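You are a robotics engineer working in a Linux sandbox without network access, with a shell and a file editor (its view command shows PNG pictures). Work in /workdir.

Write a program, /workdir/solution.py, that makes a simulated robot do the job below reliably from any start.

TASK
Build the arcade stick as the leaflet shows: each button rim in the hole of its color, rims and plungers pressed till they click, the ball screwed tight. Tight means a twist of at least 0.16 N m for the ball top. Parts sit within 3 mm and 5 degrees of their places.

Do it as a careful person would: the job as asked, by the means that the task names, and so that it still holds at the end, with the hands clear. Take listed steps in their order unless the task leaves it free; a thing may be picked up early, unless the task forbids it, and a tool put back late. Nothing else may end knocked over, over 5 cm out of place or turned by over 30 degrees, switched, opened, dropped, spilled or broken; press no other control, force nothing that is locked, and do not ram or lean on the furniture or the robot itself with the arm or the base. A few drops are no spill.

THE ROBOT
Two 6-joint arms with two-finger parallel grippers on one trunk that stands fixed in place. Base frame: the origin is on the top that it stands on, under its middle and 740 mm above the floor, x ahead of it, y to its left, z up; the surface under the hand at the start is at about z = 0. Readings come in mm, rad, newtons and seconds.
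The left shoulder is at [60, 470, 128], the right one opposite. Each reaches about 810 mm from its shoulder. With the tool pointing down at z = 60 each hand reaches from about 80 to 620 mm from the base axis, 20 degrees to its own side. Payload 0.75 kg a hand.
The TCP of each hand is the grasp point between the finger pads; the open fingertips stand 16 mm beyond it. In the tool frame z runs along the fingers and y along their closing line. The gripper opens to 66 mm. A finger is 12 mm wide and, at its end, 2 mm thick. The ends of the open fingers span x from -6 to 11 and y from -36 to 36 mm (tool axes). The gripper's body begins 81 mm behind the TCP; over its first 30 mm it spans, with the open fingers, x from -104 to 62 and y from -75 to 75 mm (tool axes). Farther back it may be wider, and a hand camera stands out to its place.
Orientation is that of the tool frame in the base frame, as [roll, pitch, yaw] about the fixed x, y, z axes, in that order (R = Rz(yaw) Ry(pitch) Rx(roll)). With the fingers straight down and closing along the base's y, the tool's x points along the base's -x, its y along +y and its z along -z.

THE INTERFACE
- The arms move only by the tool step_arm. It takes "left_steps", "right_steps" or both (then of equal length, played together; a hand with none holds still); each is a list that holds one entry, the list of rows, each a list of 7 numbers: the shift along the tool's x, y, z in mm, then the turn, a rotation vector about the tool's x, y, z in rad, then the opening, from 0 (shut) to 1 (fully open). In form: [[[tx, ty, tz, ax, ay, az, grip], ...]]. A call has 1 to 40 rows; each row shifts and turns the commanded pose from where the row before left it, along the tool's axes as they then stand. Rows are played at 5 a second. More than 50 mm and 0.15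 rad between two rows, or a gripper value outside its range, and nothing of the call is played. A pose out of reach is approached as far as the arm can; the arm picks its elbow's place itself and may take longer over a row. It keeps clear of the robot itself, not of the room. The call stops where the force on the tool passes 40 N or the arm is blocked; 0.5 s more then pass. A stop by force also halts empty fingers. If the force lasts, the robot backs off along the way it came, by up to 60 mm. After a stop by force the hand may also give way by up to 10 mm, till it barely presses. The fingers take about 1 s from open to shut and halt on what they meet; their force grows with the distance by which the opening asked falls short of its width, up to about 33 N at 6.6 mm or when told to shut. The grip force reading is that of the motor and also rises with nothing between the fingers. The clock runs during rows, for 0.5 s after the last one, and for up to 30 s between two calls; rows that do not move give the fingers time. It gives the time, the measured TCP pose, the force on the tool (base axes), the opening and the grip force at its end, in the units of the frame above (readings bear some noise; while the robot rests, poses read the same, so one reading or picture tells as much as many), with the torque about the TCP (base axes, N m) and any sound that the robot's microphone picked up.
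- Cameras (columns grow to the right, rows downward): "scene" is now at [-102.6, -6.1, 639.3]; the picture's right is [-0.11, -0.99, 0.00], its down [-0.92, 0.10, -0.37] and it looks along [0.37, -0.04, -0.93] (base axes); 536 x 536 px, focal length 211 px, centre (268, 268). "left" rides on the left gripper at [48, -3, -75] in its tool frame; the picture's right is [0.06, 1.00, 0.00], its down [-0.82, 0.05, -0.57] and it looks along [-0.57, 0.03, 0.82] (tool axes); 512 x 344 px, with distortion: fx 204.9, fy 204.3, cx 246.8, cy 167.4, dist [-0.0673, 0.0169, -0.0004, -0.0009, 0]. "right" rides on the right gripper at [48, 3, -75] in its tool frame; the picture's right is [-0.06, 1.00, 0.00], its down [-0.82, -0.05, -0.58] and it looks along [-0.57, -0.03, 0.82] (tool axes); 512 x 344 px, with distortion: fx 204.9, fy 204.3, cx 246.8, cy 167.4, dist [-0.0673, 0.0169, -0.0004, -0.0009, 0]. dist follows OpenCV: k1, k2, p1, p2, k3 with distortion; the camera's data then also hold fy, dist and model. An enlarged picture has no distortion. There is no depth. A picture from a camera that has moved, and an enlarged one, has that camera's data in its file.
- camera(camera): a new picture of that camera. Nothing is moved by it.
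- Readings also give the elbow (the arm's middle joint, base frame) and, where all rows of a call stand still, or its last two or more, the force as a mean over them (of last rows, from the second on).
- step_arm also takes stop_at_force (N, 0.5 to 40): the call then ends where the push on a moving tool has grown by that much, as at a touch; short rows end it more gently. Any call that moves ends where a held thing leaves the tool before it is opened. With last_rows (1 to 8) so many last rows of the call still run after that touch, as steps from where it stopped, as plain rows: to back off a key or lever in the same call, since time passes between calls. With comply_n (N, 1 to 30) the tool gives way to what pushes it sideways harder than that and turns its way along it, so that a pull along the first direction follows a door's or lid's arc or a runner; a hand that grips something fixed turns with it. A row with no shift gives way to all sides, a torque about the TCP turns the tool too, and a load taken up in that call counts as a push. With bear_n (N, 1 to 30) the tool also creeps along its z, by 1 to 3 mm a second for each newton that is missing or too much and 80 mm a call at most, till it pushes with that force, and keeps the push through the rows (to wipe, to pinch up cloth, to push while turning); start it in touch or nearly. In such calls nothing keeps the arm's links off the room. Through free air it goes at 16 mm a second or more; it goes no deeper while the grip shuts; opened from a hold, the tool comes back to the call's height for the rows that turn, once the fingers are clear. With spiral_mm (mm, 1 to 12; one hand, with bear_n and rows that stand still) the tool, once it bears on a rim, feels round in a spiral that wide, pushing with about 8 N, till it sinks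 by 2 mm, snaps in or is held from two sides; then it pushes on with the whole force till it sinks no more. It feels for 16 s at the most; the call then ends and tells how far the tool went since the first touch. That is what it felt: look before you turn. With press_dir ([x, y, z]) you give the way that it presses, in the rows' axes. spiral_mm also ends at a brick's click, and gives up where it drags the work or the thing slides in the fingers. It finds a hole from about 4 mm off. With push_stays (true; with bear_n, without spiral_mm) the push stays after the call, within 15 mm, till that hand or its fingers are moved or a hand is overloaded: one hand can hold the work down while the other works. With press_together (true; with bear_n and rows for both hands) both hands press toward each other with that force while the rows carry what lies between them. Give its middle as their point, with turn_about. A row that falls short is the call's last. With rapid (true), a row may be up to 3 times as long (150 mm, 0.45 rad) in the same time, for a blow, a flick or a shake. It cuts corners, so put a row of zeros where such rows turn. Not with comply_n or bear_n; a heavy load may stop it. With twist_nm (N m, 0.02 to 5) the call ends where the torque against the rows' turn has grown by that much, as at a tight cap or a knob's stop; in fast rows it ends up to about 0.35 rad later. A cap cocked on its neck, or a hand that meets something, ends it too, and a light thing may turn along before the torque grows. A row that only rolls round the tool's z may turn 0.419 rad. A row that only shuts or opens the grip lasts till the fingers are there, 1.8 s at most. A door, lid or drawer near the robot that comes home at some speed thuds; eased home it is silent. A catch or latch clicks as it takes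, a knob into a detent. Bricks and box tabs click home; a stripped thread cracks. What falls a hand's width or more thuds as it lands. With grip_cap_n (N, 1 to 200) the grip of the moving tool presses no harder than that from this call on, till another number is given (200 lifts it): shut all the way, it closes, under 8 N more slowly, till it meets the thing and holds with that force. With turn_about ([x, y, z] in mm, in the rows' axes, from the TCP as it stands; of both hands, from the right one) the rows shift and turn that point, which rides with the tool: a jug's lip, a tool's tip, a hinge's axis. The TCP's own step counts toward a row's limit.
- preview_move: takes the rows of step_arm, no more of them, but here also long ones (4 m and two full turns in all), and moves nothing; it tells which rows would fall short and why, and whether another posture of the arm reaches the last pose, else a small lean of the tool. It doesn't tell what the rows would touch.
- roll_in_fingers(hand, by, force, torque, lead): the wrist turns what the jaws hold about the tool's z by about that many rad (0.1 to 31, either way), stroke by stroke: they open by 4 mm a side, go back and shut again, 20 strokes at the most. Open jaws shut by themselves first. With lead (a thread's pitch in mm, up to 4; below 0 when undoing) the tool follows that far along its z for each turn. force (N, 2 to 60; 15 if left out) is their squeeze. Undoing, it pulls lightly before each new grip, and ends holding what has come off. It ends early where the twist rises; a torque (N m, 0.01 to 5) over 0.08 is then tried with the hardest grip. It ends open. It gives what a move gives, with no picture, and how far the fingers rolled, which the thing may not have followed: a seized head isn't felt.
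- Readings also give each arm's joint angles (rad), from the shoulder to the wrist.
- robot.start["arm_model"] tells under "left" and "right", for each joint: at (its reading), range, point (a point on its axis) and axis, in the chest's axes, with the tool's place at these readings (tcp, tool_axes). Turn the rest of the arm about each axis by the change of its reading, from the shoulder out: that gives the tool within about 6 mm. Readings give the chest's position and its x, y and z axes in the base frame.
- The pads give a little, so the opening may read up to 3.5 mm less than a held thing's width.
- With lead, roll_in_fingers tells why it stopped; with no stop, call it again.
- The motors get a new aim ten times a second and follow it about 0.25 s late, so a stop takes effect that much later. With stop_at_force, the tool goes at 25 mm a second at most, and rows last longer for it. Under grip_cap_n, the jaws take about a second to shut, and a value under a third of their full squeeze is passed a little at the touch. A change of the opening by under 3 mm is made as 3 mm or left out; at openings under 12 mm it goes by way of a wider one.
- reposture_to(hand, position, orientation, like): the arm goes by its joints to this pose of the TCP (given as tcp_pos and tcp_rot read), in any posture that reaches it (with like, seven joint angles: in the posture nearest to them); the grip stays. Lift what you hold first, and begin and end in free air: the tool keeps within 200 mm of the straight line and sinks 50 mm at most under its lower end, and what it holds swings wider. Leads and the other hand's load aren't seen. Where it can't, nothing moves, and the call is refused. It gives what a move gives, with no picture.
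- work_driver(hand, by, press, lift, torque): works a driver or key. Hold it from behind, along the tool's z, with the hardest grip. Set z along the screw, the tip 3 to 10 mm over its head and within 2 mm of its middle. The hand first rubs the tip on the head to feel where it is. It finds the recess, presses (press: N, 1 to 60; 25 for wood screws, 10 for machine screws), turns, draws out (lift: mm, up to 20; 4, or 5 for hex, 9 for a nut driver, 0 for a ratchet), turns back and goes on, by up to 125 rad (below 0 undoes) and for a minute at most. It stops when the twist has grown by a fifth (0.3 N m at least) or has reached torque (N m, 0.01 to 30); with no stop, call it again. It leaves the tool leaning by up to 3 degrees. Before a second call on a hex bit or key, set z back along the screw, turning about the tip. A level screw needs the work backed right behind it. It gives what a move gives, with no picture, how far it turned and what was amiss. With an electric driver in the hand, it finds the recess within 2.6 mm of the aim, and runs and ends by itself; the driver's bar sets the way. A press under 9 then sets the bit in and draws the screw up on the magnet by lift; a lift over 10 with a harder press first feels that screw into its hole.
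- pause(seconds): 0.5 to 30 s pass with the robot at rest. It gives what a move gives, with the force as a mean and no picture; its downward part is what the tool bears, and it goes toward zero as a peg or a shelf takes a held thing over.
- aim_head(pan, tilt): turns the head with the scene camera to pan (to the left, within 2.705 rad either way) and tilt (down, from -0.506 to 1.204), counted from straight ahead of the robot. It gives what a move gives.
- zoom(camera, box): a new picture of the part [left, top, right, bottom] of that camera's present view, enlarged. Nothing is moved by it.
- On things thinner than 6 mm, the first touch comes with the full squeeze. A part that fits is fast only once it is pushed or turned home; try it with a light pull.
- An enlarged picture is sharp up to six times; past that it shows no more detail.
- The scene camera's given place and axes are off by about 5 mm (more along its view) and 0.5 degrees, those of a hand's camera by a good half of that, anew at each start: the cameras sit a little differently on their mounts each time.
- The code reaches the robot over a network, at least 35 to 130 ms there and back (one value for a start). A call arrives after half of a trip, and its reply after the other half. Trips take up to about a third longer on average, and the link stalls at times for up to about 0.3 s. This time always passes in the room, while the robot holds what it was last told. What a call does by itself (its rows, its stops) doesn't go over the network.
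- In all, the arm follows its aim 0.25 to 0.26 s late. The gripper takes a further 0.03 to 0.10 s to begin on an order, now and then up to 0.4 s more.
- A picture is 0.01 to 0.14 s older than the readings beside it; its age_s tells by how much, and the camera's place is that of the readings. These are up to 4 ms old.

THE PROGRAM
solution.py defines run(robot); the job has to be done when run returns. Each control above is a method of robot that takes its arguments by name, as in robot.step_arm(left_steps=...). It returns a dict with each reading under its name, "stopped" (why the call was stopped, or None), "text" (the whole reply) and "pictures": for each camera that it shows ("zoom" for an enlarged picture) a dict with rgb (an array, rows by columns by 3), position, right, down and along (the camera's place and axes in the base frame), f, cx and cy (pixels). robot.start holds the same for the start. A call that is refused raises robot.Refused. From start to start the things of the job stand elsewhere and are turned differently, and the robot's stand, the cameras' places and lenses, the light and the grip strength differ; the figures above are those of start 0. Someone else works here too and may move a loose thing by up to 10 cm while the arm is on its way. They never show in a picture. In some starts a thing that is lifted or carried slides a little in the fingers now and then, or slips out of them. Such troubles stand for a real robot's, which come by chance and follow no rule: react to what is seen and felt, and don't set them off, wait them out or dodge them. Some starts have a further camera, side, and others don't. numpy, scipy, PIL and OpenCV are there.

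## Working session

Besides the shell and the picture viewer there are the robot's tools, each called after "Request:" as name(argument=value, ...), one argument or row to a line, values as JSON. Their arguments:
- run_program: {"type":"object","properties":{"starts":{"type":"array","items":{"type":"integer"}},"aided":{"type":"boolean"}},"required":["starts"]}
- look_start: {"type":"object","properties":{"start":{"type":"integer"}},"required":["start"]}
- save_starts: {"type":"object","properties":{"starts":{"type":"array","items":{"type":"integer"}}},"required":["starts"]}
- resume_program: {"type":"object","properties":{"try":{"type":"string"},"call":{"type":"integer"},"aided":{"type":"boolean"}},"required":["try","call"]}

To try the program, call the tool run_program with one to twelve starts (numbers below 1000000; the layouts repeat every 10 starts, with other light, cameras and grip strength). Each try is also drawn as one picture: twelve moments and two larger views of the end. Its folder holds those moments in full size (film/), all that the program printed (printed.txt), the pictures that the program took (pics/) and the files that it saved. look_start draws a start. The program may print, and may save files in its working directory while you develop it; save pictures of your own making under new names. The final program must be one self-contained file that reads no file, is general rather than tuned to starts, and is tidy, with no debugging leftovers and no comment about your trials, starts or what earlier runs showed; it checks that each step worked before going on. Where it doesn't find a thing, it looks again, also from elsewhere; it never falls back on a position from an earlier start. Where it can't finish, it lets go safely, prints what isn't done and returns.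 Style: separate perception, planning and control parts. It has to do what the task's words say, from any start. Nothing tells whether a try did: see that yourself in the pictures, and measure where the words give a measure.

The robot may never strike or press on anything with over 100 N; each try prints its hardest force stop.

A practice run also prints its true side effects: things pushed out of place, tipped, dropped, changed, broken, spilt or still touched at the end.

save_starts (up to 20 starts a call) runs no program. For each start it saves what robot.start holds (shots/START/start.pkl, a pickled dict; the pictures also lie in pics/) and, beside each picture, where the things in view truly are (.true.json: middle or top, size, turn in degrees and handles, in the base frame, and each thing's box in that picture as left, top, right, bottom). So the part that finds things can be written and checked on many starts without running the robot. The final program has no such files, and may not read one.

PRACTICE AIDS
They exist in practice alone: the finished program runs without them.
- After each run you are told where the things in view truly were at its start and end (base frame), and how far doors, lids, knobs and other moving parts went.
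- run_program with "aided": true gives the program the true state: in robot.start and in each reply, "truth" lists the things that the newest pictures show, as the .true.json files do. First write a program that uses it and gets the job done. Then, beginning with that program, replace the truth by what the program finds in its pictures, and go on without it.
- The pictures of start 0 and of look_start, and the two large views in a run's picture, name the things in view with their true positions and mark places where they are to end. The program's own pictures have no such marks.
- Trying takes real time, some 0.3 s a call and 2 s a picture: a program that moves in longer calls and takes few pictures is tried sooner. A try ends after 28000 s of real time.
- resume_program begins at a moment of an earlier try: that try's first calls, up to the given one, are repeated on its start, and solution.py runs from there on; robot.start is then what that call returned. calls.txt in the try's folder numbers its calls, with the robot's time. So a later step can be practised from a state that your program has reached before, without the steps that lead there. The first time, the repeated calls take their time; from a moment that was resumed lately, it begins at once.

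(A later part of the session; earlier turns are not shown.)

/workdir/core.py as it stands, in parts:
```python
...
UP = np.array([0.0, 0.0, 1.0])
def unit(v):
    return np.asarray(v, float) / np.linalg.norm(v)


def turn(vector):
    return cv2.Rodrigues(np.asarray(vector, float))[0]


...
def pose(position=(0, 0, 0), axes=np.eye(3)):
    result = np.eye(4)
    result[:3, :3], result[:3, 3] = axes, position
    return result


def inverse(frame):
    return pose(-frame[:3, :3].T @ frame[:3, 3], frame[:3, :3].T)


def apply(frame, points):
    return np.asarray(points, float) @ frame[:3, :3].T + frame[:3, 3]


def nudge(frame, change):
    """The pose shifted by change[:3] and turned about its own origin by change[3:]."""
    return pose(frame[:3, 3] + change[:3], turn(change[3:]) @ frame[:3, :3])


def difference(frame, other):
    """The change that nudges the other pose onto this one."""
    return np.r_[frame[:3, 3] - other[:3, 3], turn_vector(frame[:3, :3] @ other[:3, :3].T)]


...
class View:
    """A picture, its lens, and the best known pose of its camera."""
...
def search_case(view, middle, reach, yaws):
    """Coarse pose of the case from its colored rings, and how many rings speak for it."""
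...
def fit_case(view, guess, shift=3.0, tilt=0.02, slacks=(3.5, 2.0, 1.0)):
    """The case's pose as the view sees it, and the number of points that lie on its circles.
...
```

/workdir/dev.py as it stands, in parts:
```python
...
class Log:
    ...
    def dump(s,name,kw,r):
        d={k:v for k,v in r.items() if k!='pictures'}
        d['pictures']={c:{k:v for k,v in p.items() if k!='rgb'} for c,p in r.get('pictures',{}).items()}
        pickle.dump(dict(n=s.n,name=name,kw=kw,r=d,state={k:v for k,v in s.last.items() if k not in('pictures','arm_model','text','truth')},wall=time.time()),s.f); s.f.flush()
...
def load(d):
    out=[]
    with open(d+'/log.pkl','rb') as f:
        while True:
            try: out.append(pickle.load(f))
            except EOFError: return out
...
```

Request:
run_program(
  starts=[2,4,15],
)

```text
start 2: the program ran to its end; ended at 82 s after 80 calls; force stops 0; side effects: none; picture: runs/007_start2/film.png
truly, at the start (base frame, mm): arcade stick case middle [286.0, 12.0, 47.0], turned -92.0 degrees; dust cover middle [459.0, -138.0, 15.0], turned -93.0 degrees; shaft sleeve middle [166.0, -385.0, 14.0], turned -162.0 degrees; red button rim middle [373.0, 288.0, 12.0], turned 66.0 degrees; yellow button rim middle [407.0, 209.0, 12.0], turned -19.0 degrees; green button rim middle [375.0, 467.0, 12.0], turned 33.0 degrees; blue button rim middle [307.0, 270.0, 12.0], turned 63.0 degrees; orange button rim middle [435.0, 44.0, 12.0], turned 56.0 degrees; purple button rim middle [148.0, 284.0, 12.0], turned -35.0 degrees; pink button rim middle [248.0, 231.0, 12.0], turned 70.0 degrees; teal button rim middle [432.0, 143.0, 12.0], turned -161.0 degrees; white plunger middle [142.0, 38.0, 11.0], turned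 139.0 degrees; white plunger middle [306.0, -279.0, 11.0], turned 179.0 degrees; white plunger middle [359.0, -454.0, 11.0], turned 9.0 degrees; white plunger middle [524.0, -304.0, 11.0], turned -149.0 degrees; white plunger middle [85.0, -155.0, 11.0], turned -38.0 degrees
truly, at the end (base frame, mm): arcade stick case middle [286.0, 12.0, 47.0], turned -92.0 degrees; dust cover middle [459.0, -138.0, 15.0], turned -93.0 degrees; shaft sleeve middle [166.0, -385.0, 14.0], turned -162.0 degrees; red button rim middle [373.0, 288.0, 12.0], turned 66.0 degrees; yellow button rim middle [407.0, 209.0, 12.0], turned -19.0 degrees; green button rim middle [375.0, 467.0, 12.0], turned 33.0 degrees; blue button rim middle [307.0, 270.0, 12.0], turned 63.0 degrees; orange button rim middle [435.0, 44.0, 12.0], turned 56.0 degrees; purple button rim middle [148.0, 284.0, 12.0], turned -35.0 degrees; pink button rim middle [248.0, 231.0, 12.0], turned 70.0 degrees; teal button rim middle [432.0, 143.0, 12.0], turned -161.0 degrees; white plunger middle [142.0, 38.0, 11.0], turned 139.0 degrees; white plunger middle [306.0, -279.0, 11.0], turned 179.0 degrees; white plunger middle [359.0, -454.0, 11.0], turned 9.0 degrees; white plunger middle [524.0, -304.0, 11.0], turned -149.0 degrees; white plunger middle [85.0, -155.0, 11.0], turned -38.0 degrees
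0.46 -0.09] F [-7.0, 28.4, -11.7] w 66.0  
36 left cmd [119.53 247.84 200.  ] err [ 0.17 -2.54  0.1 ] [-0.29 -0.53  0.32] F [4.3, -11.6, 3.7] w 66.0  
38 left cmd [119.53 247.84 140.  ] err [-0.03 -1.64  6.  ] [-1.08 -1.07  0.41] F [-0.6, -1.8, 7.2] w 66.0  
40 left cmd [300. 400. 250.] err [-4.8  1.2 -1. ] [-0.61 -0.17 -0.38] F [-7.6, 2.5, -8.2] w 66.0  
41 right cmd [ 290. -470.  200.] err [ 1.4  0.5 -3.2] [ 1.06  0.63 -0.29] F [8.4, 0.3, 4.4] w 66.0  
43 right cmd [ 290. -470.  200.] err [ 2.2 -0.5 -3.2] [ 1.03  0.79 -0.23] F [10.2, -1.1, 5.4] w 66.0  
45 right cmd [ 440. -470.  200.] err [-1.5  0.3  0.1] [0.8  0.07 0.42] F [-12.5, 0.9, -6.5] w 66.0  
47 right cmd [ 440. -470.  200.] err [ 1.2 -1.7 -1.7] [ 1.07  0.36 -0.49] F [6.3, -1.4, 4.4] w 66.0  
49 right cmd [ 580. -470.  200.] err [ 1.9  3.2 -1.6] [ 0.96  0.12 -0.2 ] F [-25.6, 0.6, -9.7] w 66.0  
51 right cmd [ 580. -470.  200.] err [ 1.4  1.3 -2.7] [0.82 0.1  0.42] F [10.1, 0.8, 6.2] w 66.0  
53 right cmd [ 404.4  -309.41  140.  ] err [ 0.5   0.21 -9.5 ] [-0.08  1.22 -0.06] F [14.1, 5.4, 1.3] w 66.0  
55 right cmd [ 404.4  -309.41  140.  ] err [ 0.4   0.21 -8.2 ] [ 0.12  1.12 -0.16] F [12.9, 6.8, 1.5] w 66.0  
57 right cmd [ 268.45 -372.8   200.  ] err [ 2.05  2.4  -1.7 ] [0.5  0.01 0.49] F [9.0, 6.2, 2.4] w 66.0  
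59 right cmd [ 268.45 -372.8   200.  ] err [-1.35 -0.4   0.2 ] [ 0.77 -0.24 -0.65] F [-7.1, -5.0, -6.8] w 66.0  
61 right cmd [ 207.84 -293.81  200.  ] err [ 2.56  0.31 -3.  ] [-0.28  0.05 -0.11] F [7.8, 6.2, 4.3] w 66.0  
63 right cmd [ 207.84 -293.81  140.  ] err [1.46 0.41 3.2 ] [ 0.88 -0.71  0.23] F [0.4, -0.8, 5.8] w 66.0  
65 right cmd [ 304.26 -178.9   200.  ] err [ 1.24 -2.2   2.7 ] [ 0.24 -0.41 -0.26] F [-9.3, -8.7, -6.1] w 66.0  
67 right cmd [ 304.26 -178.9   140.  ] err [1.04 1.4  7.4 ] [ 0.63 -0.63  0.42] F [0.8, 0.5, 6.3] w 66.0  
69 right cmd [194.59  32.28 200.  ] err [1.51 0.32 0.5 ] [-0.09 -0.4   0.03] F [-6.0, -25.5, -10.8] w 66.0  
71 right cmd [194.59  32.28 140.  ] err [1.21 0.62 3.8 ] [ 0.16 -0.28  0.13] F [-0.2, -4.0, 2.5] w 66.0  
73 right cmd [ 119.53 -247.84  140.  ] err [ 0.07  2.14 -1.7 ] [-0.08 -0.55  0.  ] F [0.6, 11.7, 0.2] w 66.0  
75 right cmd [ 119.53 -247.84  140.  ] err [ 0.87  0.14 -1.9 ] [-0.51 -0.39 -0.58] F [2.7, 10.6, 3.3] w 66.0  
77 right cmd [ 300. -400.  250.] err [-4.5 -0.9 -1.2] [ 0.84 -0.4   0.72] F [-8.1, -1.3, -7.3] w 66.0  
78 right cmd [284.26 -45.97 140.  ] err [ 1.34 -0.73  2.7 ] [ 0.13 -0.33 -0.37] F [-7.6, -15.6, -5.0] w 66.0

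start 4: the program ran to its end; ended at 78 s after 81 calls; force stops 0; side effects: none; picture: runs/007_start4/film.png
truly, at the start (base frame, mm): arcade stick case middle [255.0, -50.0, 47.0], turned -90.0 degrees; dust cover middle [367.0, -284.0, 15.0], turned -87.0 degrees; shaft sleeve middle [424.0, -156.0, 14.0], turned -61.0 degrees; red button rim middle [64.0, 322.0, 12.0], turned 175.0 degrees; yellow button rim middle [219.0, 239.0, 12.0], turned -109.0 degrees; green button rim middle [258.0, 164.0, 12.0], turned -162.0 degrees; blue button rim middle [217.0, 316.0, 12.0], turned -125.0 degrees; orange button rim middle [328.0, 249.0, 12.0], turned 76.0 degrees; purple button rim middle [129.0, 316.0, 12.0], turned 69.0 degrees; pink button rim middle [26.0, 220.0, 12.0], turned -73.0 degrees; teal button rim middle [137.0, 249.0, 12.0], turned -86.0 degrees; white plunger middle [36.0, -164.0, 11.0], turned 46.0 degrees; white plunger middle [300.0, -264.0, 11.0], turned -1.0 degrees; white plunger middle [265.0, -329.0, 11.0], turned -63.0 degrees; white plunger middle [102.0, -237.0, 11.0], turned 28.0 degrees; white plunger middle [377.0, -208.0, 11.0], turned 122.0 degrees
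truly, at the end (base frame, mm): arcade stick case middle [255.0, -50.0, 47.0], turned -90.0 degrees; dust cover middle [367.0, -284.0, 15.0], turned -87.0 degrees; shaft sleeve middle [424.0, -156.0, 14.0], turned -61.0 degrees; red button rim middle [64.0, 322.0, 12.0], turned 175.0 degrees; yellow button rim middle [219.0, 239.0, 12.0], turned -109.0 degrees; green button rim middle [258.0, 164.0, 12.0], turned -162.0 degrees; blue button rim middle [217.0, 316.0, 12.0], turned -125.0 degrees; orange button rim middle [328.0, 249.0, 12.0], turned 76.0 degrees; purple button rim middle [129.0, 316.0, 12.0], turned 69.0 degrees; pink button rim middle [26.0, 220.0, 12.0], turned -73.0 degrees; teal button rim middle [137.0, 249.0, 12.0], turned -86.0 degrees; white plunger middle [36.0, -164.0, 11.0], turned 46.0 degrees; white plunger middle [300.0, -264.0, 11.0], turned -1.0 degrees; white plunger middle [265.0, -329.0, 11.0], turned -63.0 degrees; white plunger middle [102.0, -237.0, 11.0], turned 28.0 degrees; white plunger middle [377.0, -208.0, 11.0], turned 122.0 degrees
1 -0.58 -0.24] F [4.6, -11.0, 2.9] w 66.1  
38 left cmd [119.53 247.84 200.  ] err [-1.23  3.26 -0.3 ] [-0.54 -0.9   0.07] F [-2.7, 7.7, -7.3] w 66.1  
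40 left cmd [300. 400. 250.] err [-4.2  1.2 -1.6] [-0.9  -0.28 -0.72] F [-8.8, 1.4, -8.5] w 66.1  
41 right cmd [ 290. -470.  200.] err [ 2.   1.2 -2. ] [ 0.81  0.44 -0.22] F [10.4, 1.3, 4.6] w 66.1  
43 right cmd [ 290. -470.  200.] err [ 2.4  0.6 -2.2] [ 0.91  0.84 -0.21] F [11.6, -1.1, 5.0] w 66.1  
45 right cmd [ 440. -470.  200.] err [-1.8  0.5 -1.4] [0.63 0.1  0.47] F [-13.0, 0.6, -7.4] w 66.1  
47 right cmd [ 440. -470.  200.] err [ 1.9 -0.3 -2.2] [ 0.82  0.36 -0.44] F [9.6, 0.3, 5.9] w 66.1  
49 right cmd [ 580. -470.  200.] err [ 0.2  0.6 -1.3] [0.73 0.22 0.03] F [-27.0, 0.7, -10.7] w 66.1  
51 right cmd [ 580. -470.  200.] err [ 0.4  0.4 -0.8] [0.6  0.34 0.11] F [-27.5, 0.7, -11.1] w 66.1  
53 right cmd [ 404.4  -309.41  140.  ] err [ 2.2   2.21 -5.2 ] [ 0.14  1.33 -0.26] F [15.1, 7.2, 1.8] w 66.1  
55 right cmd [ 404.4  -309.41  140.  ] err [ 2.3   2.11 -5.5 ] [0.03 1.33 0.04] F [15.0, 6.9, 1.9] w 66.1  
57 right cmd [ 268.45 -372.8   200.  ] err [ 3.15  1.4  -1.3 ] [0.14 0.05 0.15] F [10.5, 4.3, 3.9] w 66.1  
59 right cmd [ 268.45 -372.8   200.  ] err [-0.85 -0.7   0.  ] [ 0.65 -0.38 -0.51] F [-7.8, -5.6, -7.3] w 66.1  
61 right cmd [ 207.84 -293.81  200.  ] err [ 1.76 -0.39 -0.5 ] [-0.52  0.19  0.02] F [5.2, 4.0, 3.2] w 66.1  
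63 right cmd [ 207.84 -293.81  140.  ] err [1.26 1.01 5.2 ] [ 1.08 -0.72  0.25] F [0.1, 0.4, 6.9] w 66.1  
65 right cmd [ 304.26 -178.9   200.  ] err [-2.76 -1.1   1.2 ] [ 0.05 -0.2  -0.12] F [-8.9, -10.5, -5.9] w 66.1  
67 right cmd [ 304.26 -178.9   140.  ] err [1.04 2.4  5.7 ] [ 0.6  -0.58  0.5 ] F [2.4, 1.5, 5.4] w 66.1  
69 right cmd [ 304.26 -178.9   140.  ] err [ 0.04 -0.9   2.3 ] [ 0.33 -0.3   0.32] F [-7.5, -9.3, -4.6] w 66.1  
70 right cmd [194.59  32.28 200.  ] err [ 2.11 -0.78  0.2 ] [ 0.07 -0.49  0.22] F [-6.7, -25.4, -11.4] w 66.1  
72 right cmd [194.59  32.28 140.  ] err [2.11 0.82 5.6 ] [ 0.6  -0.53 -0.1 ] F [1.2, 0.7, 3.7] w 66.1  
74 right cmd [ 119.53 -247.84  140.  ] err [ 0.77  2.24 -2.4 ] [-0.19 -0.61 -0.12] F [2.6, 11.2, 2.5] w 66.1  
76 right cmd [ 119.53 -247.84  140.  ] err [ 1.37  1.04 -1.2 ] [-0.31 -0.25 -0.16] F [3.3, 11.7, 3.7] w 66.1  
78 right cmd [ 300. -400.  250.] err [-3.2  0.8 -1.4] [ 0.61 -0.4   0.61] F [-7.7, -1.2, -8.9] w 66.1  
79 right cmd [ 254. -100.  140.] err [-1.  -2.7  1.1] [-0.05 -0.08 -0.37] F [-6.2, -12.1, -1.5] w 66.1

start 15: the program ran to its end; ended at 76 s after 80 calls; force stops 0; side effects: none; picture: runs/007_start15/film.png
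truly, at the start (base frame, mm): arcade stick case middle [325.0, -8.0, 47.0], turned -91.0 degrees; dust cover middle [398.0, -237.0, 15.0], turned -90.0 degrees; shaft sleeve middle [347.0, -268.0, 14.0], turned 177.0 degrees; red button rim middle [184.0, 3.0, 12.0], turned -44.0 degrees; yellow button rim middle [104.0, 202.0, 12.0], turned -166.0 degrees; green button rim middle [369.0, 240.0, 12.0], turned 55.0 degrees; blue button rim middle [214.0, 410.0, 12.0], turned 84.0 degrees; orange button rim middle [459.0, 293.0, 12.0], turned -37.0 degrees; purple button rim middle [451.0, 421.0, 12.0], turned -123.0 degrees; pink button rim middle [231.0, 317.0, 12.0], turned 85.0 degrees; teal button rim middle [164.0, 184.0, 12.0], turned 156.0 degrees; white plunger middle [340.0, -455.0, 11.0], turned 5.0 degrees; white plunger middle [78.0, -51.0, 11.0], turned -15.0 degrees; white plunger middle [245.0, -240.0, 11.0], turned 35.0 degrees; white plunger middle [411.0, -471.0, 11.0], turned -126.0 degrees; white plunger middle [457.0, -14.0, 11.0], turned 146.0 degrees
truly, at the end (base frame, mm): arcade stick case middle [325.0, -8.0, 47.0], turned -91.0 degrees; red button rim middle [184.0, 3.0, 12.0], turned -44.0 degrees; yellow button rim middle [104.0, 202.0, 12.0], turned -166.0 degrees; green button rim middle [369.0, 240.0, 12.0], turned 55.0 degrees; blue button rim middle [214.0, 410.0, 12.0], turned 84.0 degrees; orange button rim middle [459.0, 293.0, 12.0], turned -37.0 degrees; purple button rim middle [451.0, 421.0, 12.0], turned -123.0 degrees; pink button rim middle [231.0, 317.0, 12.0], turned 85.0 degrees; teal button rim middle [164.0, 184.0, 12.0], turned 156.0 degrees; white plunger middle [78.0, -51.0, 11.0], turned -15.0 degrees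; white plunger middle [245.0, -240.0, 11.0], turned 35.0 degrees; white plunger middle [457.0, -14.0, 11.0], turned 146.0 degrees; ball top middle [182.0, -193.0, 16.0], turned 157.0 degrees; leaflet middle [587.0, 4.0, 133.0], turned -90.0 degrees; peg block middle [398.0, -305.0, 11.0], turned -90.0 degrees; orange bottle hood middle [360.0, 600.0, 24.0], turned -90.0 degrees
0.04 -0.59 -0.37] F [-6.8, 25.5, -11.5] w 65.9  
36 left cmd [119.53 247.84 200.  ] err [-0.53 -2.04 -2.4 ] [ 0.08 -0.51  0.47] F [2.2, -10.0, 3.2] w 65.9  
38 left cmd [119.53 247.84 200.  ] err [-1.83  2.56 -1.8 ] [-0.11 -0.66 -0.2 ] F [-2.7, 8.6, -7.3] w 65.9  
40 left cmd [300. 400. 250.] err [-1.7  2.1 -1.5] [-0.49 -0.11 -0.78] F [-8.4, 1.3, -7.8] w 65.9  
41 right cmd [ 290. -470.  200.] err [1.3 0.7 0. ] [0.96 0.39 0.18] F [7.4, 1.0, 4.9] w 65.9  
43 right cmd [ 290. -470.  200.] err [ 1.4 -0.1 -1.5] [ 1.08  0.33 -0.26] F [9.8, 0.0, 4.5] w 65.9  
45 right cmd [ 440. -470.  200.] err [-2.4 -0.3  1.8] [ 0.94 -0.04  0.42] F [-10.9, 0.7, -4.8] w 65.9  
47 right cmd [ 440. -470.  200.] err [ 0.8 -0.7  0.4] [ 1.17  0.26 -0.6 ] F [7.1, 0.1, 4.3] w 65.9  
49 right cmd [ 580. -470.  200.] err [-1.7  0.3  1.3] [ 1.09  0.16 -0.2 ] F [-22.6, 0.3, -9.1] w 65.9  
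51 right cmd [ 580. -470.  200.] err [-1.2  0.7  1. ] [0.91 0.37 0.3 ] F [-10.5, 1.1, -2.5] w 65.9  
53 right cmd [ 404.4  -309.41  140.  ] err [ 3.3  -0.39 -6.8 ] [ 0.27  1.17 -0.12] F [13.3, 4.3, 2.4] w 65.9  
55 right cmd [ 404.4  -309.41  140.  ] err [ 2.8   1.31 -6.4 ] [ 0.28  1.13 -0.16] F [12.5, 4.8, 1.1] w 65.9  
57 right cmd [ 268.45 -372.8   200.  ] err [ 1.35  1.7  -2.2 ] [0.45 0.02 0.22] F [8.9, 4.1, 2.0] w 65.9  
59 right cmd [ 268.45 -372.8   200.  ] err [-2.85 -1.    0.4 ] [ 0.92 -0.59 -0.32] F [-6.1, -3.5, -4.6] w 65.9  
61 right cmd [ 207.84 -293.81  200.  ] err [0.26 2.01 0.4 ] [-0.24 -0.07  0.06] F [5.7, 4.7, 3.9] w 65.9  
63 right cmd [ 207.84 -293.81  140.  ] err [0.26 0.21 5.3 ] [ 0.9  -0.65  0.16] F [-0.4, -1.5, 4.3] w 65.9  
65 right cmd [ 304.26 -178.9   200.  ] err [-1.56 -1.1   2.9 ] [ 0.35 -0.28 -0.37] F [-7.3, -8.6, -5.5] w 65.9  
67 right cmd [ 304.26 -178.9   140.  ] err [0.04 0.7  7.8 ] [ 0.57 -0.49  0.15] F [0.0, 1.4, 5.1] w 65.9  
69 right cmd [194.59  32.28 200.  ] err [ 0.51 -1.58  3.7 ] [ 0.02 -0.58  0.13] F [-5.7, -21.5, -9.8] w 65.9  
71 right cmd [194.59  32.28 140.  ] err [ 1.31 -0.08  6.3 ] [ 0.51 -0.58  0.  ] F [0.1, -3.0, 2.1] w 65.9  
73 right cmd [ 119.53 -247.84  140.  ] err [ 0.77  2.14 -1.1 ] [-0.06 -0.51 -0.06] F [2.0, 10.0, 0.3] w 65.9  
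75 right cmd [ 119.53 -247.84  140.  ] err [1.27 1.14 0.3 ] [-0.28 -0.4  -0.29] F [3.0, 8.1, 3.1] w 65.9  
77 right cmd [ 300. -400.  250.] err [-4.4 -0.7 -1.9] [ 0.89 -0.28  0.61] F [-7.3, -0.7, -7.1] w 65.9  
78 right cmd [296.26 -53.97 140.  ] err [-0.16 -1.53  3.4 ] [ 0.13 -0.12 -0.31] F [-7.0, -13.4, -2.9] w 65.9
```

```bash
cd /workdir; for d in runs/007*; do echo $d; grep -v 'w 66.0  $' $d/printed.txt; python3 -c "
from dev import *
l=load('$d'); print(l[0]['wall']%10000,l[-1]['wall']%10000)"; done
```

```text
runs/007_start15
1 right cmd [ 300. -400.  250.] err [ 2.3  3.9 -1.6] [ 0.7   0.23 -0.01] F [8.5, 4.1, 4.3] w 65.9  
2 left cmd [300. 400. 250.] err [ 3.5 -2.  -1.9] [-0.29  0.17 -0.11] F [9.5, -3.7, 4.6] w 65.9  
left hand would fall short: row 2 (row 2: the arm is stretched; short by 311.0 mm and 0.0 rad; no clear posture reaches the last pose from here)
4 left cmd [290. 470. 200.] err [ 0.8 -1.  -1. ] [-0.62  0.43  0.15] F [9.9, -1.7, 5.5] w 65.9  
6 left cmd [290. 470. 200.] err [ 2.   0.3 -1.5] [-0.87  0.28  0.26] F [8.9, 0.9, 5.6] w 65.9  
8 left cmd [440. 470. 200.] err [ 0.4  0.8 -2.1] [-0.41  0.07 -0.48] F [-13.9, -0.8, -6.1] w 65.9  
10 left cmd [440. 470. 200.] err [-0.1  0.5 -1.2] [-0.64 -0.26  0.17] F [-11.7, -1.1, -4.9] w 65.9  
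12 left cmd [580. 470. 200.] err [ 0.6  2.8 -1.3] [-0.97  0.13 -0.01] F [-25.9, 0.5, -10.6] w 65.9  
14 left cmd [580. 470. 200.] err [  3.3   1.5 -17. ] [-0.41  2.08  0.28] F [28.9, -1.3, 8.1] w 65.9  
16 left cmd [404.4  309.41 200.  ] err [ 2.5   1.79 -4.6 ] [ 0.34  0.88 -0.03] F [13.9, -4.9, 3.9] w 65.9  
18 left cmd [404.4  309.41 200.  ] err [-1.3   1.79 -1.5 ] [-0.05  0.21  0.  ] F [-7.6, 6.0, -7.4] w 65.9  
20 left cmd [268.45 372.8  200.  ] err [ 0.65 -2.1  -0.5 ] [-0.11 -0.1  -0.68] F [8.2, -5.0, 3.3] w 65.9  
22 left cmd [268.45 372.8  200.  ] err [-0.35 -0.9  -0.5 ] [-0.49 -0.16  0.37] F [5.9, -1.8, 0.4] w 65.9  
24 left cmd [207.84 293.81 200.  ] err [-1.04  2.09 -0.8 ] [ 0.22 -0.33 -0.21] F [-0.2, 2.6, -0.4] w 65.9  
26 left cmd [207.84 293.81 200.  ] err [ 0.26 -0.51 -0.7 ] [ 0.24 -0.25 -0.31] F [6.8, -6.8, 5.5] w 65.9  
28 left cmd [304.26 178.9  140.  ] err [-0.36  1.9   1.7 ] [ 0.17 -0.04  0.32] F [-7.8, 9.6, -3.1] w 65.9  
30 left cmd [304.26 178.9  200.  ] err [ -0.76  -0.1  -10.  ] [ 1.08  0.75 -0.57] F [-0.8, 0.3, -7.7] w 65.9  
32 left cmd [194.59 -32.28 140.  ] err [ 0.61 -0.22  0.2 ] [ 0.29 -0.78  0.05] F [-4.8, 21.1, -6.8] w 65.9  
34 left cmd [194.59 -32.28 200.  ] err [-1.09  0.28  0.5 ] [ 0.04 -0.59 -0.37] F [-6.8, 25.5, -11.5] w 65.9  
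36 left cmd [119.53 247.84 200.  ] err [-0.53 -2.04 -2.4 ] [ 0.08 -0.51  0.47] F [2.2, -10.0, 3.2] w 65.9  
38 left cmd [119.53 247.84 200.  ] err [-1.83  2.56 -1.8 ] [-0.11 -0.66 -0.2 ] F [-2.7, 8.6, -7.3] w 65.9  
40 left cmd [300. 400. 250.] err [-1.7  2.1 -1.5] [-0.49 -0.11 -0.78] F [-8.4, 1.3, -7.8] w 65.9  
41 right cmd [ 290. -470.  200.] err [1.3 0.7 0. ] [0.96 0.39 0.18] F [7.4, 1.0, 4.9] w 65.9  
43 right cmd [ 290. -470.  200.] err [ 1.4 -0.1 -1.5] [ 1.08  0.33 -0.26] F [9.8, 0.0, 4.5] w 65.9  
45 right cmd [ 440. -470.  200.] err [-2.4 -0.3  1.8] [ 0.94 -0.04  0.42] F [-10.9, 0.7, -4.8] w 65.9  
47 right cmd [ 440. -470.  200.] err [ 0.8 -0.7  0.4] [ 1.17  0.26 -0.6 ] F [7.1, 0.1, 4.3] w 65.9  
49 right cmd [ 580. -470.  200.] err [-1.7  0.3  1.3] [ 1.09  0.16 -0.2 ] F [-22.6, 0.3, -9.1] w 65.9  
51 right cmd [ 580. -470.  200.] err [-1.2  0.7  1. ] [0.91 0.37 0.3 ] F [-10.5, 1.1, -2.5] w 65.9  
53 right cmd [ 404.4  -309.41  140.  ] err [ 3.3  -0.39 -6.8 ] [ 0.27  1.17 -0.12] F [13.3, 4.3, 2.4] w 65.9  
55 right cmd [ 404.4  -309.41  140.  ] err [ 2.8   1.31 -6.4 ] [ 0.28  1.13 -0.16] F [12.5, 4.8, 1.1] w 65.9  
57 right cmd [ 268.45 -372.8   200.  ] err [ 1.35  1.7  -2.2 ] [0.45 0.02 0.22] F [8.9, 4.1, 2.0] w 65.9  
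59 right cmd [ 268.45 -372.8   200.  ] err [-2.85 -1.    0.4 ] [ 0.92 -0.59 -0.32] F [-6.1, -3.5, -4.6] w 65.9  
61 right cmd [ 207.84 -293.81  200.  ] err [0.26 2.01 0.4 ] [-0.24 -0.07  0.06] F [5.7, 4.7, 3.9] w 65.9  
63 right cmd [ 207.84 -293.81  140.  ] err [0.26 0.21 5.3 ] [ 0.9  -0.65  0.16] F [-0.4, -1.5, 4.3] w 65.9  
65 right cmd [ 304.26 -178.9   200.  ] err [-1.56 -1.1   2.9 ] [ 0.35 -0.28 -0.37] F [-7.3, -8.6, -5.5] w 65.9  
67 right cmd [ 304.26 -178.9   140.  ] err [0.04 0.7  7.8 ] [ 0.57 -0.49  0.15] F [0.0, 1.4, 5.1] w 65.9  
69 right cmd [194.59  32.28 200.  ] err [ 0.51 -1.58  3.7 ] [ 0.02 -0.58  0.13] F [-5.7, -21.5, -9.8] w 65.9  
71 right cmd [194.59  32.28 140.  ] err [ 1.31 -0.08  6.3 ] [ 0.51 -0.58  0.  ] F [0.1, -3.0, 2.1] w 65.9  
73 right cmd [ 119.53 -247.84  140.  ] err [ 0.77  2.14 -1.1 ] [-0.06 -0.51 -0.06] F [2.0, 10.0, 0.3] w 65.9  
75 right cmd [ 119.53 -247.84  140.  ] err [1.27 1.14 0.3 ] [-0.28 -0.4  -0.29] F [3.0, 8.1, 3.1] w 65.9  
77 right cmd [ 300. -400.  250.] err [-4.4 -0.7 -1.9] [ 0.89 -0.28  0.61] F [-7.3, -0.7, -7.1] w 65.9  
78 right cmd [296.26 -53.97 140.  ] err [-0.16 -1.53  3.4 ] [ 0.13 -0.12 -0.31] F [-7.0, -13.4, -2.9] w 65.9  
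5323.208664417267 5394.055314540863
runs/007_start2
left hand would fall short: row 2 (row 2: joint 5 at its end (1 is at the shoulder); short by 312.0 mm and 0.0 rad; no clear posture reaches the last pose from here)
5323.010427951813 5398.187676668167
runs/007_start4
1 right cmd [ 300. -400.  250.] err [ 4.   1.9 -2.2] [0.47 0.52 0.17] F [10.5, 3.5, 5.5] w 66.1  
2 left cmd [300. 400. 250.] err [ 2.5 -0.8 -0.9] [-0.58  0.   -0.11] F [9.3, -3.6, 5.2] w 66.1  
left hand would fall short: row 2 (row 2: the arm is stretched; short by 311.0 mm and 0.0 rad; no clear posture reaches the last pose from here)
4 left cmd [290. 470. 200.] err [ 0.4  0.4 -1.3] [-0.89  0.44 -0.19] F [10.4, -0.2, 4.9] w 66.1  
6 left cmd [290. 470. 200.] err [ 0.7  1.  -1.4] [-1.06  0.58  0.29] F [10.0, -0.6, 4.5] w 66.1  
8 left cmd [440. 470. 200.] err [-2.7  0.9 -1.4] [-0.8  -0.32 -0.56] F [-13.4, -0.5, -6.4] w 66.1  
10 left cmd [440. 470. 200.] err [-1.9  0.3 -0.4] [-1.07 -0.24  0.04] F [-12.4, -1.4, -5.2] w 66.1  
12 left cmd [580. 470. 200.] err [-1.2  1.4 -0.8] [-0.94  0.27  0.01] F [-25.4, -0.5, -9.7] w 66.1  
14 left cmd [580. 470. 200.] err [  1.8   1.4 -18.1] [-1.03  2.05  0.32] F [29.2, -0.6, 6.7] w 66.1  
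16 left cmd [404.4  309.41 200.  ] err [ 1.6   1.69 -5.9 ] [0.14 1.   0.22] F [14.5, -5.1, 4.7] w 66.1  
18 left cmd [404.4  309.41 200.  ] err [-1.6   1.29 -3.5 ] [-0.49  0.59 -0.35] F [-6.6, 3.9, -7.2] w 66.1  
20 left cmd [268.45 372.8  200.  ] err [ 2.45  0.   -1.2 ] [-0.57  0.03 -0.29] F [9.9, -4.6, 4.4] w 66.1  
22 left cmd [268.45 372.8  200.  ] err [ 0.65  0.4  -1.2 ] [-0.79 -0.11  0.01] F [7.5, -2.1, 0.2] w 66.1  
24 left cmd [207.84 293.81 200.  ] err [-1.84  3.69  0.  ] [-0.01 -0.03  0.11] F [-0.7, 2.8, -4.0] w 66.1  
26 left cmd [207.84 293.81 200.  ] err [-0.14  0.09 -0.2 ] [ 0.1   0.12 -0.53] F [5.6, -8.0, 6.2] w 66.1  
28 left cmd [304.26 178.9  140.  ] err [-2.66  3.8   1.6 ] [-0.33 -0.12  0.12] F [-7.9, 9.6, -2.2] w 66.1  
30 left cmd [304.26 178.9  200.  ] err [-0.96  1.9  -9.4 ] [ 1.17  0.63 -0.27] F [-0.7, -1.2, -8.7] w 66.1  
32 left cmd [194.59 -32.28 140.  ] err [0.41 2.18 1.6 ] [-0.08 -0.26 -0.11] F [-5.6, 21.5, -5.6] w 66.1  
34 left cmd [194.59 -32.28 200.  ] err [-0.09  0.78  2.2 ] [-0.34 -0.69  0.02] F [-6.6, 26.1, -11.3] w 66.1  
36 left cmd [119.53 247.84 200.  ] err [ 0.87 -2.44 -1.1 ] [-0.11 -0.58 -0.24] F [4.6, -11.0, 2.9] w 66.1  
38 left cmd [119.53 247.84 200.  ] err [-1.23  3.26 -0.3 ] [-0.54 -0.9   0.07] F [-2.7, 7.7, -7.3] w 66.1  
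40 left cmd [300. 400. 250.] err [-4.2  1.2 -1.6] [-0.9  -0.28 -0.72] F [-8.8, 1.4, -8.5] w 66.1  
41 right cmd [ 290. -470.  200.] err [ 2.   1.2 -2. ] [ 0.81  0.44 -0.22] F [10.4, 1.3, 4.6] w 66.1  
43 right cmd [ 290. -470.  200.] err [ 2.4  0.6 -2.2] [ 0.91  0.84 -0.21] F [11.6, -1.1, 5.0] w 66.1  
45 right cmd [ 440. -470.  200.] err [-1.8  0.5 -1.4] [0.63 0.1  0.47] F [-13.0, 0.6, -7.4] w 66.1  
47 right cmd [ 440. -470.  200.] err [ 1.9 -0.3 -2.2] [ 0.82  0.36 -0.44] F [9.6, 0.3, 5.9] w 66.1  
49 right cmd [ 580. -470.  200.] err [ 0.2  0.6 -1.3] [0.73 0.22 0.03] F [-27.0, 0.7, -10.7] w 66.1  
51 right cmd [ 580. -470.  200.] err [ 0.4  0.4 -0.8] [0.6  0.34 0.11] F [-27.5, 0.7, -11.1] w 66.1  
53 right cmd [ 404.4  -309.41  140.  ] err [ 2.2   2.21 -5.2 ] [ 0.14  1.33 -0.26] F [15.1, 7.2, 1.8] w 66.1  
55 right cmd [ 404.4  -309.41  140.  ] err [ 2.3   2.11 -5.5 ] [0.03 1.33 0.04] F [15.0, 6.9, 1.9] w 66.1  
57 right cmd [ 268.45 -372.8   200.  ] err [ 3.15  1.4  -1.3 ] [0.14 0.05 0.15] F [10.5, 4.3, 3.9] w 66.1  
59 right cmd [ 268.45 -372.8   200.  ] err [-0.85 -0.7   0.  ] [ 0.65 -0.38 -0.51] F [-7.8, -5.6, -7.3] w 66.1  
61 right cmd [ 207.84 -293.81  200.  ] err [ 1.76 -0.39 -0.5 ] [-0.52  0.19  0.02] F [5.2, 4.0, 3.2] w 66.1  
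63 right cmd [ 207.84 -293.81  140.  ] err [1.26 1.01 5.2 ] [ 1.08 -0.72  0.25] F [0.1, 0.4, 6.9] w 66.1  
65 right cmd [ 304.26 -178.9   200.  ] err [-2.76 -1.1   1.2 ] [ 0.05 -0.2  -0.12] F [-8.9, -10.5, -5.9] w 66.1  
67 right cmd [ 304.26 -178.9   140.  ] err [1.04 2.4  5.7 ] [ 0.6  -0.58  0.5 ] F [2.4, 1.5, 5.4] w 66.1  
69 right cmd [ 304.26 -178.9   140.  ] err [ 0.04 -0.9   2.3 ] [ 0.33 -0.3   0.32] F [-7.5, -9.3, -4.6] w 66.1  
70 right cmd [194.59  32.28 200.  ] err [ 2.11 -0.78  0.2 ] [ 0.07 -0.49  0.22] F [-6.7, -25.4, -11.4] w 66.1  
72 right cmd [194.59  32.28 140.  ] err [2.11 0.82 5.6 ] [ 0.6  -0.53 -0.1 ] F [1.2, 0.7, 3.7] w 66.1  
74 right cmd [ 119.53 -247.84  140.  ] err [ 0.77  2.24 -2.4 ] [-0.19 -0.61 -0.12] F [2.6, 11.2, 2.5] w 66.1  
76 right cmd [ 119.53 -247.84  140.  ] err [ 1.37  1.04 -1.2 ] [-0.31 -0.25 -0.16] F [3.3, 11.7, 3.7] w 66.1  
78 right cmd [ 300. -400.  250.] err [-3.2  0.8 -1.4] [ 0.61 -0.4   0.61] F [-7.7, -1.2, -8.9] w 66.1  
79 right cmd [ 254. -100.  140.] err [-1.  -2.7  1.1] [-0.05 -0.08 -0.37] F [-6.2, -12.1, -1.5] w 66.1  
5322.6630873680115 5395.372369766235
```

```bash
cd /workdir; cat > offl.py <<'E'
import numpy as np, cv2, json, glob, pickle, os
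from scipy.spatial.transform import Rotation as Rot
from dev import load
np.set_printoptions(suppress=True,precision=2,linewidth=170)
def loadpic(f):
    p=json.load(open(f[:-4]+'.json')); p={k:(np.array(v,float) if isinstance(v,list) else v) for k,v in p.items()}
    p['rgb']=cv2.imread(f)[:,:,::-1].copy(); return p
def pics(d):
    "log entries that have pictures, with their files"
    l=[e for e in load(d) if e['n']>0 and e['r']['pictures']]
    fs=[f for f in sorted(glob.glob(d+'/pics/*.png'),key=lambda f:int(os.path.basename(f).split('_')[0])) if not os.path.basename(f).startswith('000_')]
    assert len(l)==len(fs),(len(l),len(fs))
    return list(zip(l,fs))
def tool(e,side):
    s=e['state']; T=np.eye(4); T[:3,3]=s[side+'_tcp_pos']; T[:3,:3]=Rot.from_euler('xyz',s[side+'_tcp_rot']).as_matrix(); return T
E
cat > t_cal.py <<'E'
from core import *
from offl import *
out={}
for s,(x,y,yaw) in {2:(286,12,-92),4:(255,-50,-90),15:(325,-8,-91)}.items():
    d=f'runs/007_start{s}'; case=pose([x,y,50],turn(UP*np.radians(yaw))); out[s]=[]
    for e,f in pics(d):
        side=e['kw']['camera']; v=View(loadpic(f)); cam0=v.camera.copy()
        c,sc=search_case(v,(x,y),60,np.radians(yaw+np.arange(-10,11,2)))
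        c2,n=fit_case(v,c,15,0.08,slacks=(6,5,4,3,2,1.5,1,1))
        true=case@inverse(c2)@cam0; T=tool(e,side); Tt=true@inverse(cam0)@T
        df=difference(Tt,T); q=np.array(e['state'][side+'_joint angles'])
        if s==2: print(e['n'],side,round(sc,1),n,T[:3,3],q[[0,6]],df[:3],np.degrees(df[3:]))
        out[s].append(dict(side=side,n=n,T=T,q=q,cam0=cam0,true=true,F=e['state'][side+'_ft_force'],M=e['state'][side+'_ft_torque'],dist=np.linalg.norm(cam0[:3,3]-apply(case,[30,0,0]))))
pickle.dump(out,open('cal.pkl','wb'))
E
python3 t_cal.py
```

```text
5 left 4.0 325 [290.  469.9 199.8] [-0.01 -1.78] [-2.1   3.77 -0.52] [-1.23  0.42  1.22]
7 left 4.2 356 [290.9 471.4 199.4] [ 0.1  -1.83] [-2.76  4.51 -0.74] [-1.22  0.44  1.27]
9 left 3.4 306 [436.1 468.3 199. ] [-0.   -1.55] [-2.57  3.22 -0.41] [-1.29  0.43  1.2 ]
11 left 3.6 323 [437.1 468.9 199.2] [-0.04 -1.83] [-2.28  4.58 -0.02] [-1.24  0.44  1.18]
13 left 3.7 312 [577.2 470.6 199.1] [-0.01 -1.77] [-2.    5.73 -0.02] [-1.22  0.45  0.84]
15 left 3.7 355 [581.2 470.5 183.7] [ 0.05 -1.82] [-2.04  5.85 -0.16] [-1.22  0.4   0.97]
17 left 4.9 415 [406.8 309.7 194.5] [ 0.43 -1.85] [-1.45  7.32  0.21] [-0.95  0.88  1.23]
19 left 4.8 419 [402.9 311.3 196.7] [ 0.48 -1.25] [-2.9   4.99 -0.34] [-1.05  0.81  1.26]
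21 left 5.2 405 [270.6 371.3 199.1] [ 0.43 -1.07] [-3.39  3.03 -0.08] [-1.08  0.82  1.21]
23 left 5.3 399 [269.7 372.8 199. ] [ 0.44 -1.24] [-3.25  4.11 -0.1 ] [-1.04  0.84  1.21]
25 left 6.5 391 [208.3 293.3 147.3] [ 0.88 -0.76] [-3.91  4.58 -0.29] [-0.7   1.11  1.41]
27 left 6.4 385 [207.7 292.7 140.8] [ 0.87 -0.34] [-3.73  2.71 -0.1 ] [-0.74  1.04  1.43]
29 left 6.3 418 [302.6 183.1 140.4] [ 0.87 -0.88] [-3.18  5.89 -0.04] [-0.66  1.13  1.42]
31 left 4.7 282 [303.1 180.1 191.6] [ 0.84 -0.44] [-2.91  3.51  0.31] [-0.77  1.13  1.21]
33 left 5.1 319 [193.7 -28.5 141.8] [1.31 0.12] [-2.16  4.13  0.08] [-0.27  1.19  1.15]
35 left 5.7 382 [193.2 -31.4 201. ] [1.31 0.15] [-1.99  3.97 -0.01] [-0.27  1.1   0.86]
37 left 6.9 423 [119.7 245.3 200.1] [1.32 0.47] [-3.06  1.93 -0.21] [-0.35  1.13  1.22]
39 left 6.8 407 [119.5 246.2 146. ] [1.31 0.3 ] [-3.21  2.65  0.02] [-0.29  1.08  1.41]
42 right 3.2 338 [ 291.4 -469.5  196.8] [-0.01 -1.9 ] [ 3.14  3.2  -2.37] [-1.35  1.6   4.65]
44 right 2.8 323 [ 292.2 -470.5  196.8] [ 0.02 -1.91] [ 3.54  2.83 -2.27] [-1.46  1.73  4.57]
46 right 4.1 420 [ 438.5 -469.7  200.1] [-0.01 -1.78] [ 3.34  4.41 -3.14] [-1.4   1.59  4.62]
48 right 4.1 431 [ 441.2 -471.7  198.3] [ 0.01 -1.96] [ 3.17  4.54 -2.92] [-1.49  1.76  4.55]
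50 right 4.8 413 [ 581.9 -466.8  198.4] [ 0.   -2.29] [ 1.64  6.85 -4.04] [-1.39  1.69  4.1 ]
52 right 4.8 412 [ 581.4 -468.7  197.3] [-0.02 -1.95] [ 1.55  6.58 -3.96] [-1.31  1.54  4.15]
54 right 2.8 435 [ 404.9 -309.2  130.5] [ 0.43 -1.8 ] [ 4.06  3.68 -3.33] [-1.84  0.95  4.93]
56 right 2.8 442 [ 404.8 -309.2  131.8] [ 0.47 -1.71] [ 4.6   3.57 -3.43] [-2.09  1.1   4.79]
58 right 2.6 445 [ 270.5 -370.4  198.3] [ 0.44 -0.74] [ 5.5   0.69 -2.57] [-1.99  0.69  4.63]
60 right 2.7 446 [ 267.1 -373.2  200.2] [ 0.5  -0.88] [ 5.8   1.03 -1.74] [-1.97  0.95  4.47]
62 right 3.3 434 [ 210.4 -293.5  197. ] [ 0.87 -0.66] [ 7.55  0.95 -2.61] [-2.12 -0.12  4.62]
64 right 2.3 399 [ 209.3 -293.4  143.2] [ 0.89 -0.18] [ 7.93  0.24 -2.21] [-1.88  0.17  4.89]
66 right 4.3 448 [ 305.5 -181.1  202.7] [ 0.87 -0.58] [ 6.43  2.12 -3.81] [-2.18 -0.16  4.59]
68 right 3.5 427 [ 305.3 -177.5  147.4] [ 0.87 -0.51] [ 6.57  1.91 -3.79] [-2.17 -0.24  4.9 ]
70 right 6.3 429 [196.1  32.6 200.5] [1.31 1.74] [ 4.93 -1.01 -5.15] [-2.16 -1.1   4.02]
72 right 5.6 414 [195.8  32.9 143.8] [1.35 2.15] [ 4.45 -0.87 -4.1 ] [-2.48 -0.89  4.14]
74 right 3.9 333 [ 119.6 -245.7  138.3] [1.32 0.71] [ 9.39  0.27 -2.98] [-1.94 -1.2   4.93]
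76 right 3.7 319 [ 120.4 -247.7  138.1] [1.35 0.34] [ 9.75  1.41 -2.96] [-2.1  -1.62  4.83]
79 right 5.7 376 [285.6 -46.7 142.7] [1.08 0.09] [ 5.63  0.22 -4.69] [-1.64 -1.14  4.51]
80 right 5.6 382 [285.6 -46.7 142.7] [1.08 0.09] [ 6.41  1.   -4.87] [-2.1  -0.65  4.61]
```

```bash
cd /workdir; cat > t_cal2.py <<'E'
from core import *
from offl import *
D=pickle.load(open('cal.pkl','rb'))
def chain(m,q,chest=np.array([0,0,128.])):
    T=np.eye(4); ax=[];pt=[]
    for i in (0,1,3,4,5,6):
        a=unit(m['axis'][i]); p=np.array(m['point'][i])+chest
        ax.append(T[:3,:3]@a); pt.append(apply(T,p))
        R=turn(a*(q[i]-m['at'][i])); T=T@pose(p-R@p,R)
    return T@pose(np.array(m['tcp'])+chest,Rotation.from_matrix(np.array(m['tool_axes']).T).as_matrix()),np.array(ax),np.array(pt)
for s,obs in D.items():
  am=load(f'runs/007_start{s}')[0]['r']['arm_model']
  for side in ('left','right'):
    O=[o for o in obs[:-2] if o['side']==side and o['n']>150]
    for o in O:
        F,o['ax'],o['pt']=chain(am[side],o['q']); o['fk']=difference(F,o['T'])
    for mode in ('j','j+sag','j+sag+tool','rot+shift'):
        def model(x,o):
            T=o['T'].copy(); ax,pt=o['ax'],o['pt']
            lever=np.cross(o['T'][:3,3]-pt,UP)/500
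            dq=x[:6].copy()
            if 'sag' in mode: dq=dq+x[15:21]*np.sum(lever*ax,1)
            if mode=='rot+shift':
                T=nudge(T,np.r_[0,0,0,dq@ax])
                dq2=x[15:21]; T=nudge(T,np.r_[dq2@np.cross(ax,o['T'][:3,3]-pt),0,0,0])
            else:
              for i in range(5,-1,-1):
                R=turn(ax[i]*dq[i]); T=pose(pt[i]-R@pt[i],R)@T
            T=nudge(T,np.r_[x[6:9],0,0,0])
            return T@pose(x[9:12],turn(x[12:15]))@inverse(o['T'])@o['cam0']
        sp=np.r_[[.05]*6,[5]*3,[10 if 'tool' in mode else 3]*3,[.03 if 'tool' in mode else .005]*3,[.02]*6]
        def res(x): return np.array([difference(o['true'],model(x,o)) for o in O])
        x=least_squares(lambda x:np.r_[(res(x)/[.7,.7,.5,.002,.002,.002]).ravel(),x/sp],np.zeros(21),x_scale=sp).x
        r=res(x); print(s,side,mode,len(O),r[:,:3].std(0),np.degrees(r[:,3:].std(0)),'|',np.degrees(x[:6]).round(1),x[6:12].round(1),np.degrees(x[12:]).round(1))
print(np.array([o['fk'] for o in O]).std(0))
E
python3 t_cal2.py
```

```text
2 left j 18 [0.15 0.14 0.17] [0.02 0.02 0.02] | [-0.4 -0.   0.1  1.1  0.2  0.7] [ 3.3  4.6 -0.2  0.5 -4.8 -0.3] [ 0.2 -0.2 -0.   0.   0.   0.   0.   0.   0. ]
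2 left j+sag 18 [0.15 0.13 0.17] [0.02 0.02 0.02] | [-0.4 -0.1  0.2  1.1  0.2  0.7] [ 3.3  4.6 -0.2  0.6 -4.8 -0.3] [ 0.2 -0.2 -0.   0.  -0.   0.1 -0.1 -0.1 -0. ]
2 left j+sag+tool 18 [0.15 0.13 0.17] [0.02 0.02 0.02] | [-0.4 -0.1  0.2  1.1  0.2  0.6] [ 3.5  4.6 -0.5  0.6 -5.  -0.5] [ 0.2 -0.2 -0.2  0.  -0.   0.1 -0.1 -0.1 -0. ]
2 left rot+shift 18 [0.14 0.17 0.17] [0.02 0.02 0.02] | [-0.4  0.   0.   1.1  0.2  0.7] [ 2.9  4.6  0.   0.5 -4.6 -0.3] [ 0.2 -0.2 -0.  -0.3 -0.   0.1  1.   0.1  0. ]
2 right j 18 [0.19 0.16 0.42] [0.02 0.03 0.02] | [ 0.6  0.4 -0.6 -1.6  1.8 -3.9] [ 5.7  5.2 -2.6 -0.7 -1.5  1.6] [ 0.  -0.2 -0.   0.   0.   0.   0.   0.   0. ]
2 right j+sag 18 [0.18 0.16 0.41] [0.02 0.02 0.02] | [ 0.6  0.3 -0.4 -1.6  1.9 -3.9] [ 5.9  5.2 -3.2 -0.6 -1.5  1.4] [ 0.  -0.1 -0.  -0.  -0.1  0.3 -0.  -0.1 -0. ]
2 right j+sag+tool 18 [0.18 0.15 0.42] [0.02 0.02 0.02] | [ 0.6  0.3 -0.4 -1.6  1.9 -2.9] [ 5.8  5.3 -2.4 -0.6 -1.5  2.3] [ 0.  -0.2 -1.   0.  -0.1  0.3 -0.1 -0.1 -0. ]
2 right rot+shift 18 [0.19 0.18 0.42] [0.02 0.03 0.02] | [ 0.6  0.1  0.1 -1.6  1.5 -3.8] [ 5.8  5.3 -2.5 -0.6 -1.6  1.6] [ 0.  -0.2 -0.   0.6  0.4 -0.6 -1.6  1.8  0. ]
4 left j 17 [0.23 0.31 0.31] [0.03 0.02 0.04] | [ 0.   0.1 -0.3 -0.  -0.   4.7] [ 1.1  4.5  1.  -0.3 -2.7 -2.6] [-0.2  0.1 -0.   0.   0.   0.   0.   0.   0. ]
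4 left j+sag 17 [0.25 0.31 0.3 ] [0.03 0.02 0.03] | [ 0.   0.  -0.3 -0.   0.   4.7] [ 1.4  4.3  0.7 -0.2 -2.8 -2.6] [-0.2  0.1 -0.  -0.  -0.1  0.  -0.1 -0.3  0. ]
4 left j+sag+tool 17 [0.24 0.28 0.31] [0.03 0.02 0.03] | [ 0.   0.  -0.3 -0.   0.1  3.5] [ 1.6  4.4 -1.3 -0.3 -3.  -4.5] [-0.2  0.1 -1.3 -0.  -0.1  0.1  0.  -0.2  0. ]
4 left rot+shift 17 [0.24 0.29 0.31] [0.03 0.02 0.03] | [ 0.1 -0.2 -0.2 -0.   0.2  4.8] [ 1.4  4.   1.3 -0.1 -2.8 -2.6] [-0.2  0.1 -0.   0.   0.1 -0.2 -0.1  0.  -0. ]
4 right j 16 [0.2  0.33 0.86] [0.09 0.11 0.06] | [ 0.2  0.2  0.4 -0.9 -2.2 -1.4] [-3.7  5.6 -3.2 -2.8 -0.4  0.2] [ 0.2 -0.1 -0.   0.   0.   0.   0.   0.   0. ]
4 right j+sag 16 [0.2  0.38 0.77] [0.09 0.1  0.06] | [ 0.3 -0.2  0.3 -0.9 -1.9 -1.3] [-3.   5.7 -4.5 -2.6 -0.2  0.4] [ 0.1 -0.1 -0.  -0.  -0.3  0.2  0.5  0.4  0. ]
4 right j+sag+tool 16 [0.2  0.38 0.77] [0.09 0.1  0.06] | [ 0.3 -0.2  0.3 -0.9 -2.  -0.9] [-3.   5.7 -4.3 -2.6 -0.2  0.6] [ 0.1 -0.1 -0.4 -0.  -0.3  0.2  0.5  0.4  0. ]
4 right rot+shift 16 [0.2  0.33 0.81] [0.1  0.11 0.06] | [ 0.2  0.3  0.3 -1.  -2.3 -1.4] [-3.1  6.  -4.  -2.3 -0.3  0.8] [ 0.2 -0.1 -0.   0.1  0.2 -0.  -0.6 -1.6 -0. ]
15 left j 12 [0.22 0.22 0.25] [0.05 0.06 0.03] | [-1.2  0.  -0.5  3.7  0.1  1.8] [-0.7  6.5 -3.4 -5.1  0.9  2.5] [-0.1 -0.2 -0.   0.   0.   0.   0.   0.   0. ]
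15 left j+sag 12 [0.16 0.15 0.19] [0.04 0.06 0.03] | [-1.2  0.3 -0.3  3.8 -0.   1.8] [-1.1  7.  -2.7 -5.3  0.9  2.1] [-0.2 -0.2 -0.  -0.   0.2  0.2 -0.1 -0.1 -0. ]
15 left j+sag+tool 12 [0.15 0.1  0.19] [0.04 0.06 0.03] | [-1.2  0.3 -0.3  3.8 -0.   1.3] [-1.   7.1 -0.9 -5.3  0.9  4. ] [-0.2 -0.3 -0.5 -0.   0.2  0.2 -0.1 -0.2 -0. ]
15 left rot+shift 12 [0.17 0.18 0.24] [0.05 0.06 0.03] | [-1.4 -0.2 -0.2  3.7  0.   1.6] [-1.6  7.1 -3.1 -5.5  1.   2.3] [-0.1 -0.2 -0.  -1.2 -0.  -0.5  3.5 -0.2 -0. ]
15 right j 10 [0.22 0.18 0.12] [0.05 0.06 0.05] | [ 1.5  0.2 -0.1 -4.3 -0.7 -5.9] [ 0.9  6.8  0.1  0.1  1.5 -1.2] [ 0.3  0.3 -0.1  0.   0.   0.   0.   0.   0. ]
15 right j+sag 10 [0.25 0.17 0.15] [0.03 0.05 0.05] | [ 1.5 -0.  -0.2 -4.3 -0.5 -5.9] [ 1.2  7.1 -0.5  0.2  1.5 -1.1] [ 0.3  0.3 -0.1 -0.  -0.2 -0.1 -0.1  0.2 -0. ]
15 right j+sag+tool 10 [0.23 0.16 0.15] [0.03 0.05 0.05] | [ 1.5 -0.  -0.2 -4.3 -0.5 -4.4] [ 1.3  7.  -1.2  0.2  1.6 -1.8] [ 0.3  0.3 -1.6  0.  -0.2 -0.1 -0.1  0.2 -0. ]
15 right rot+shift 10 [0.3  0.14 0.18] [0.06 0.06 0.04] | [ 1.9 -0.1 -0.1 -4.3 -0.2 -5.5] [ 1.8  6.9  0.   0.6  1.5 -0.2] [ 0.3  0.3 -0.1  1.4  0.2 -0.5 -3.8 -0.3 -0. ]
[0.26 0.25 0.21 0.   0.   0.  ]
```

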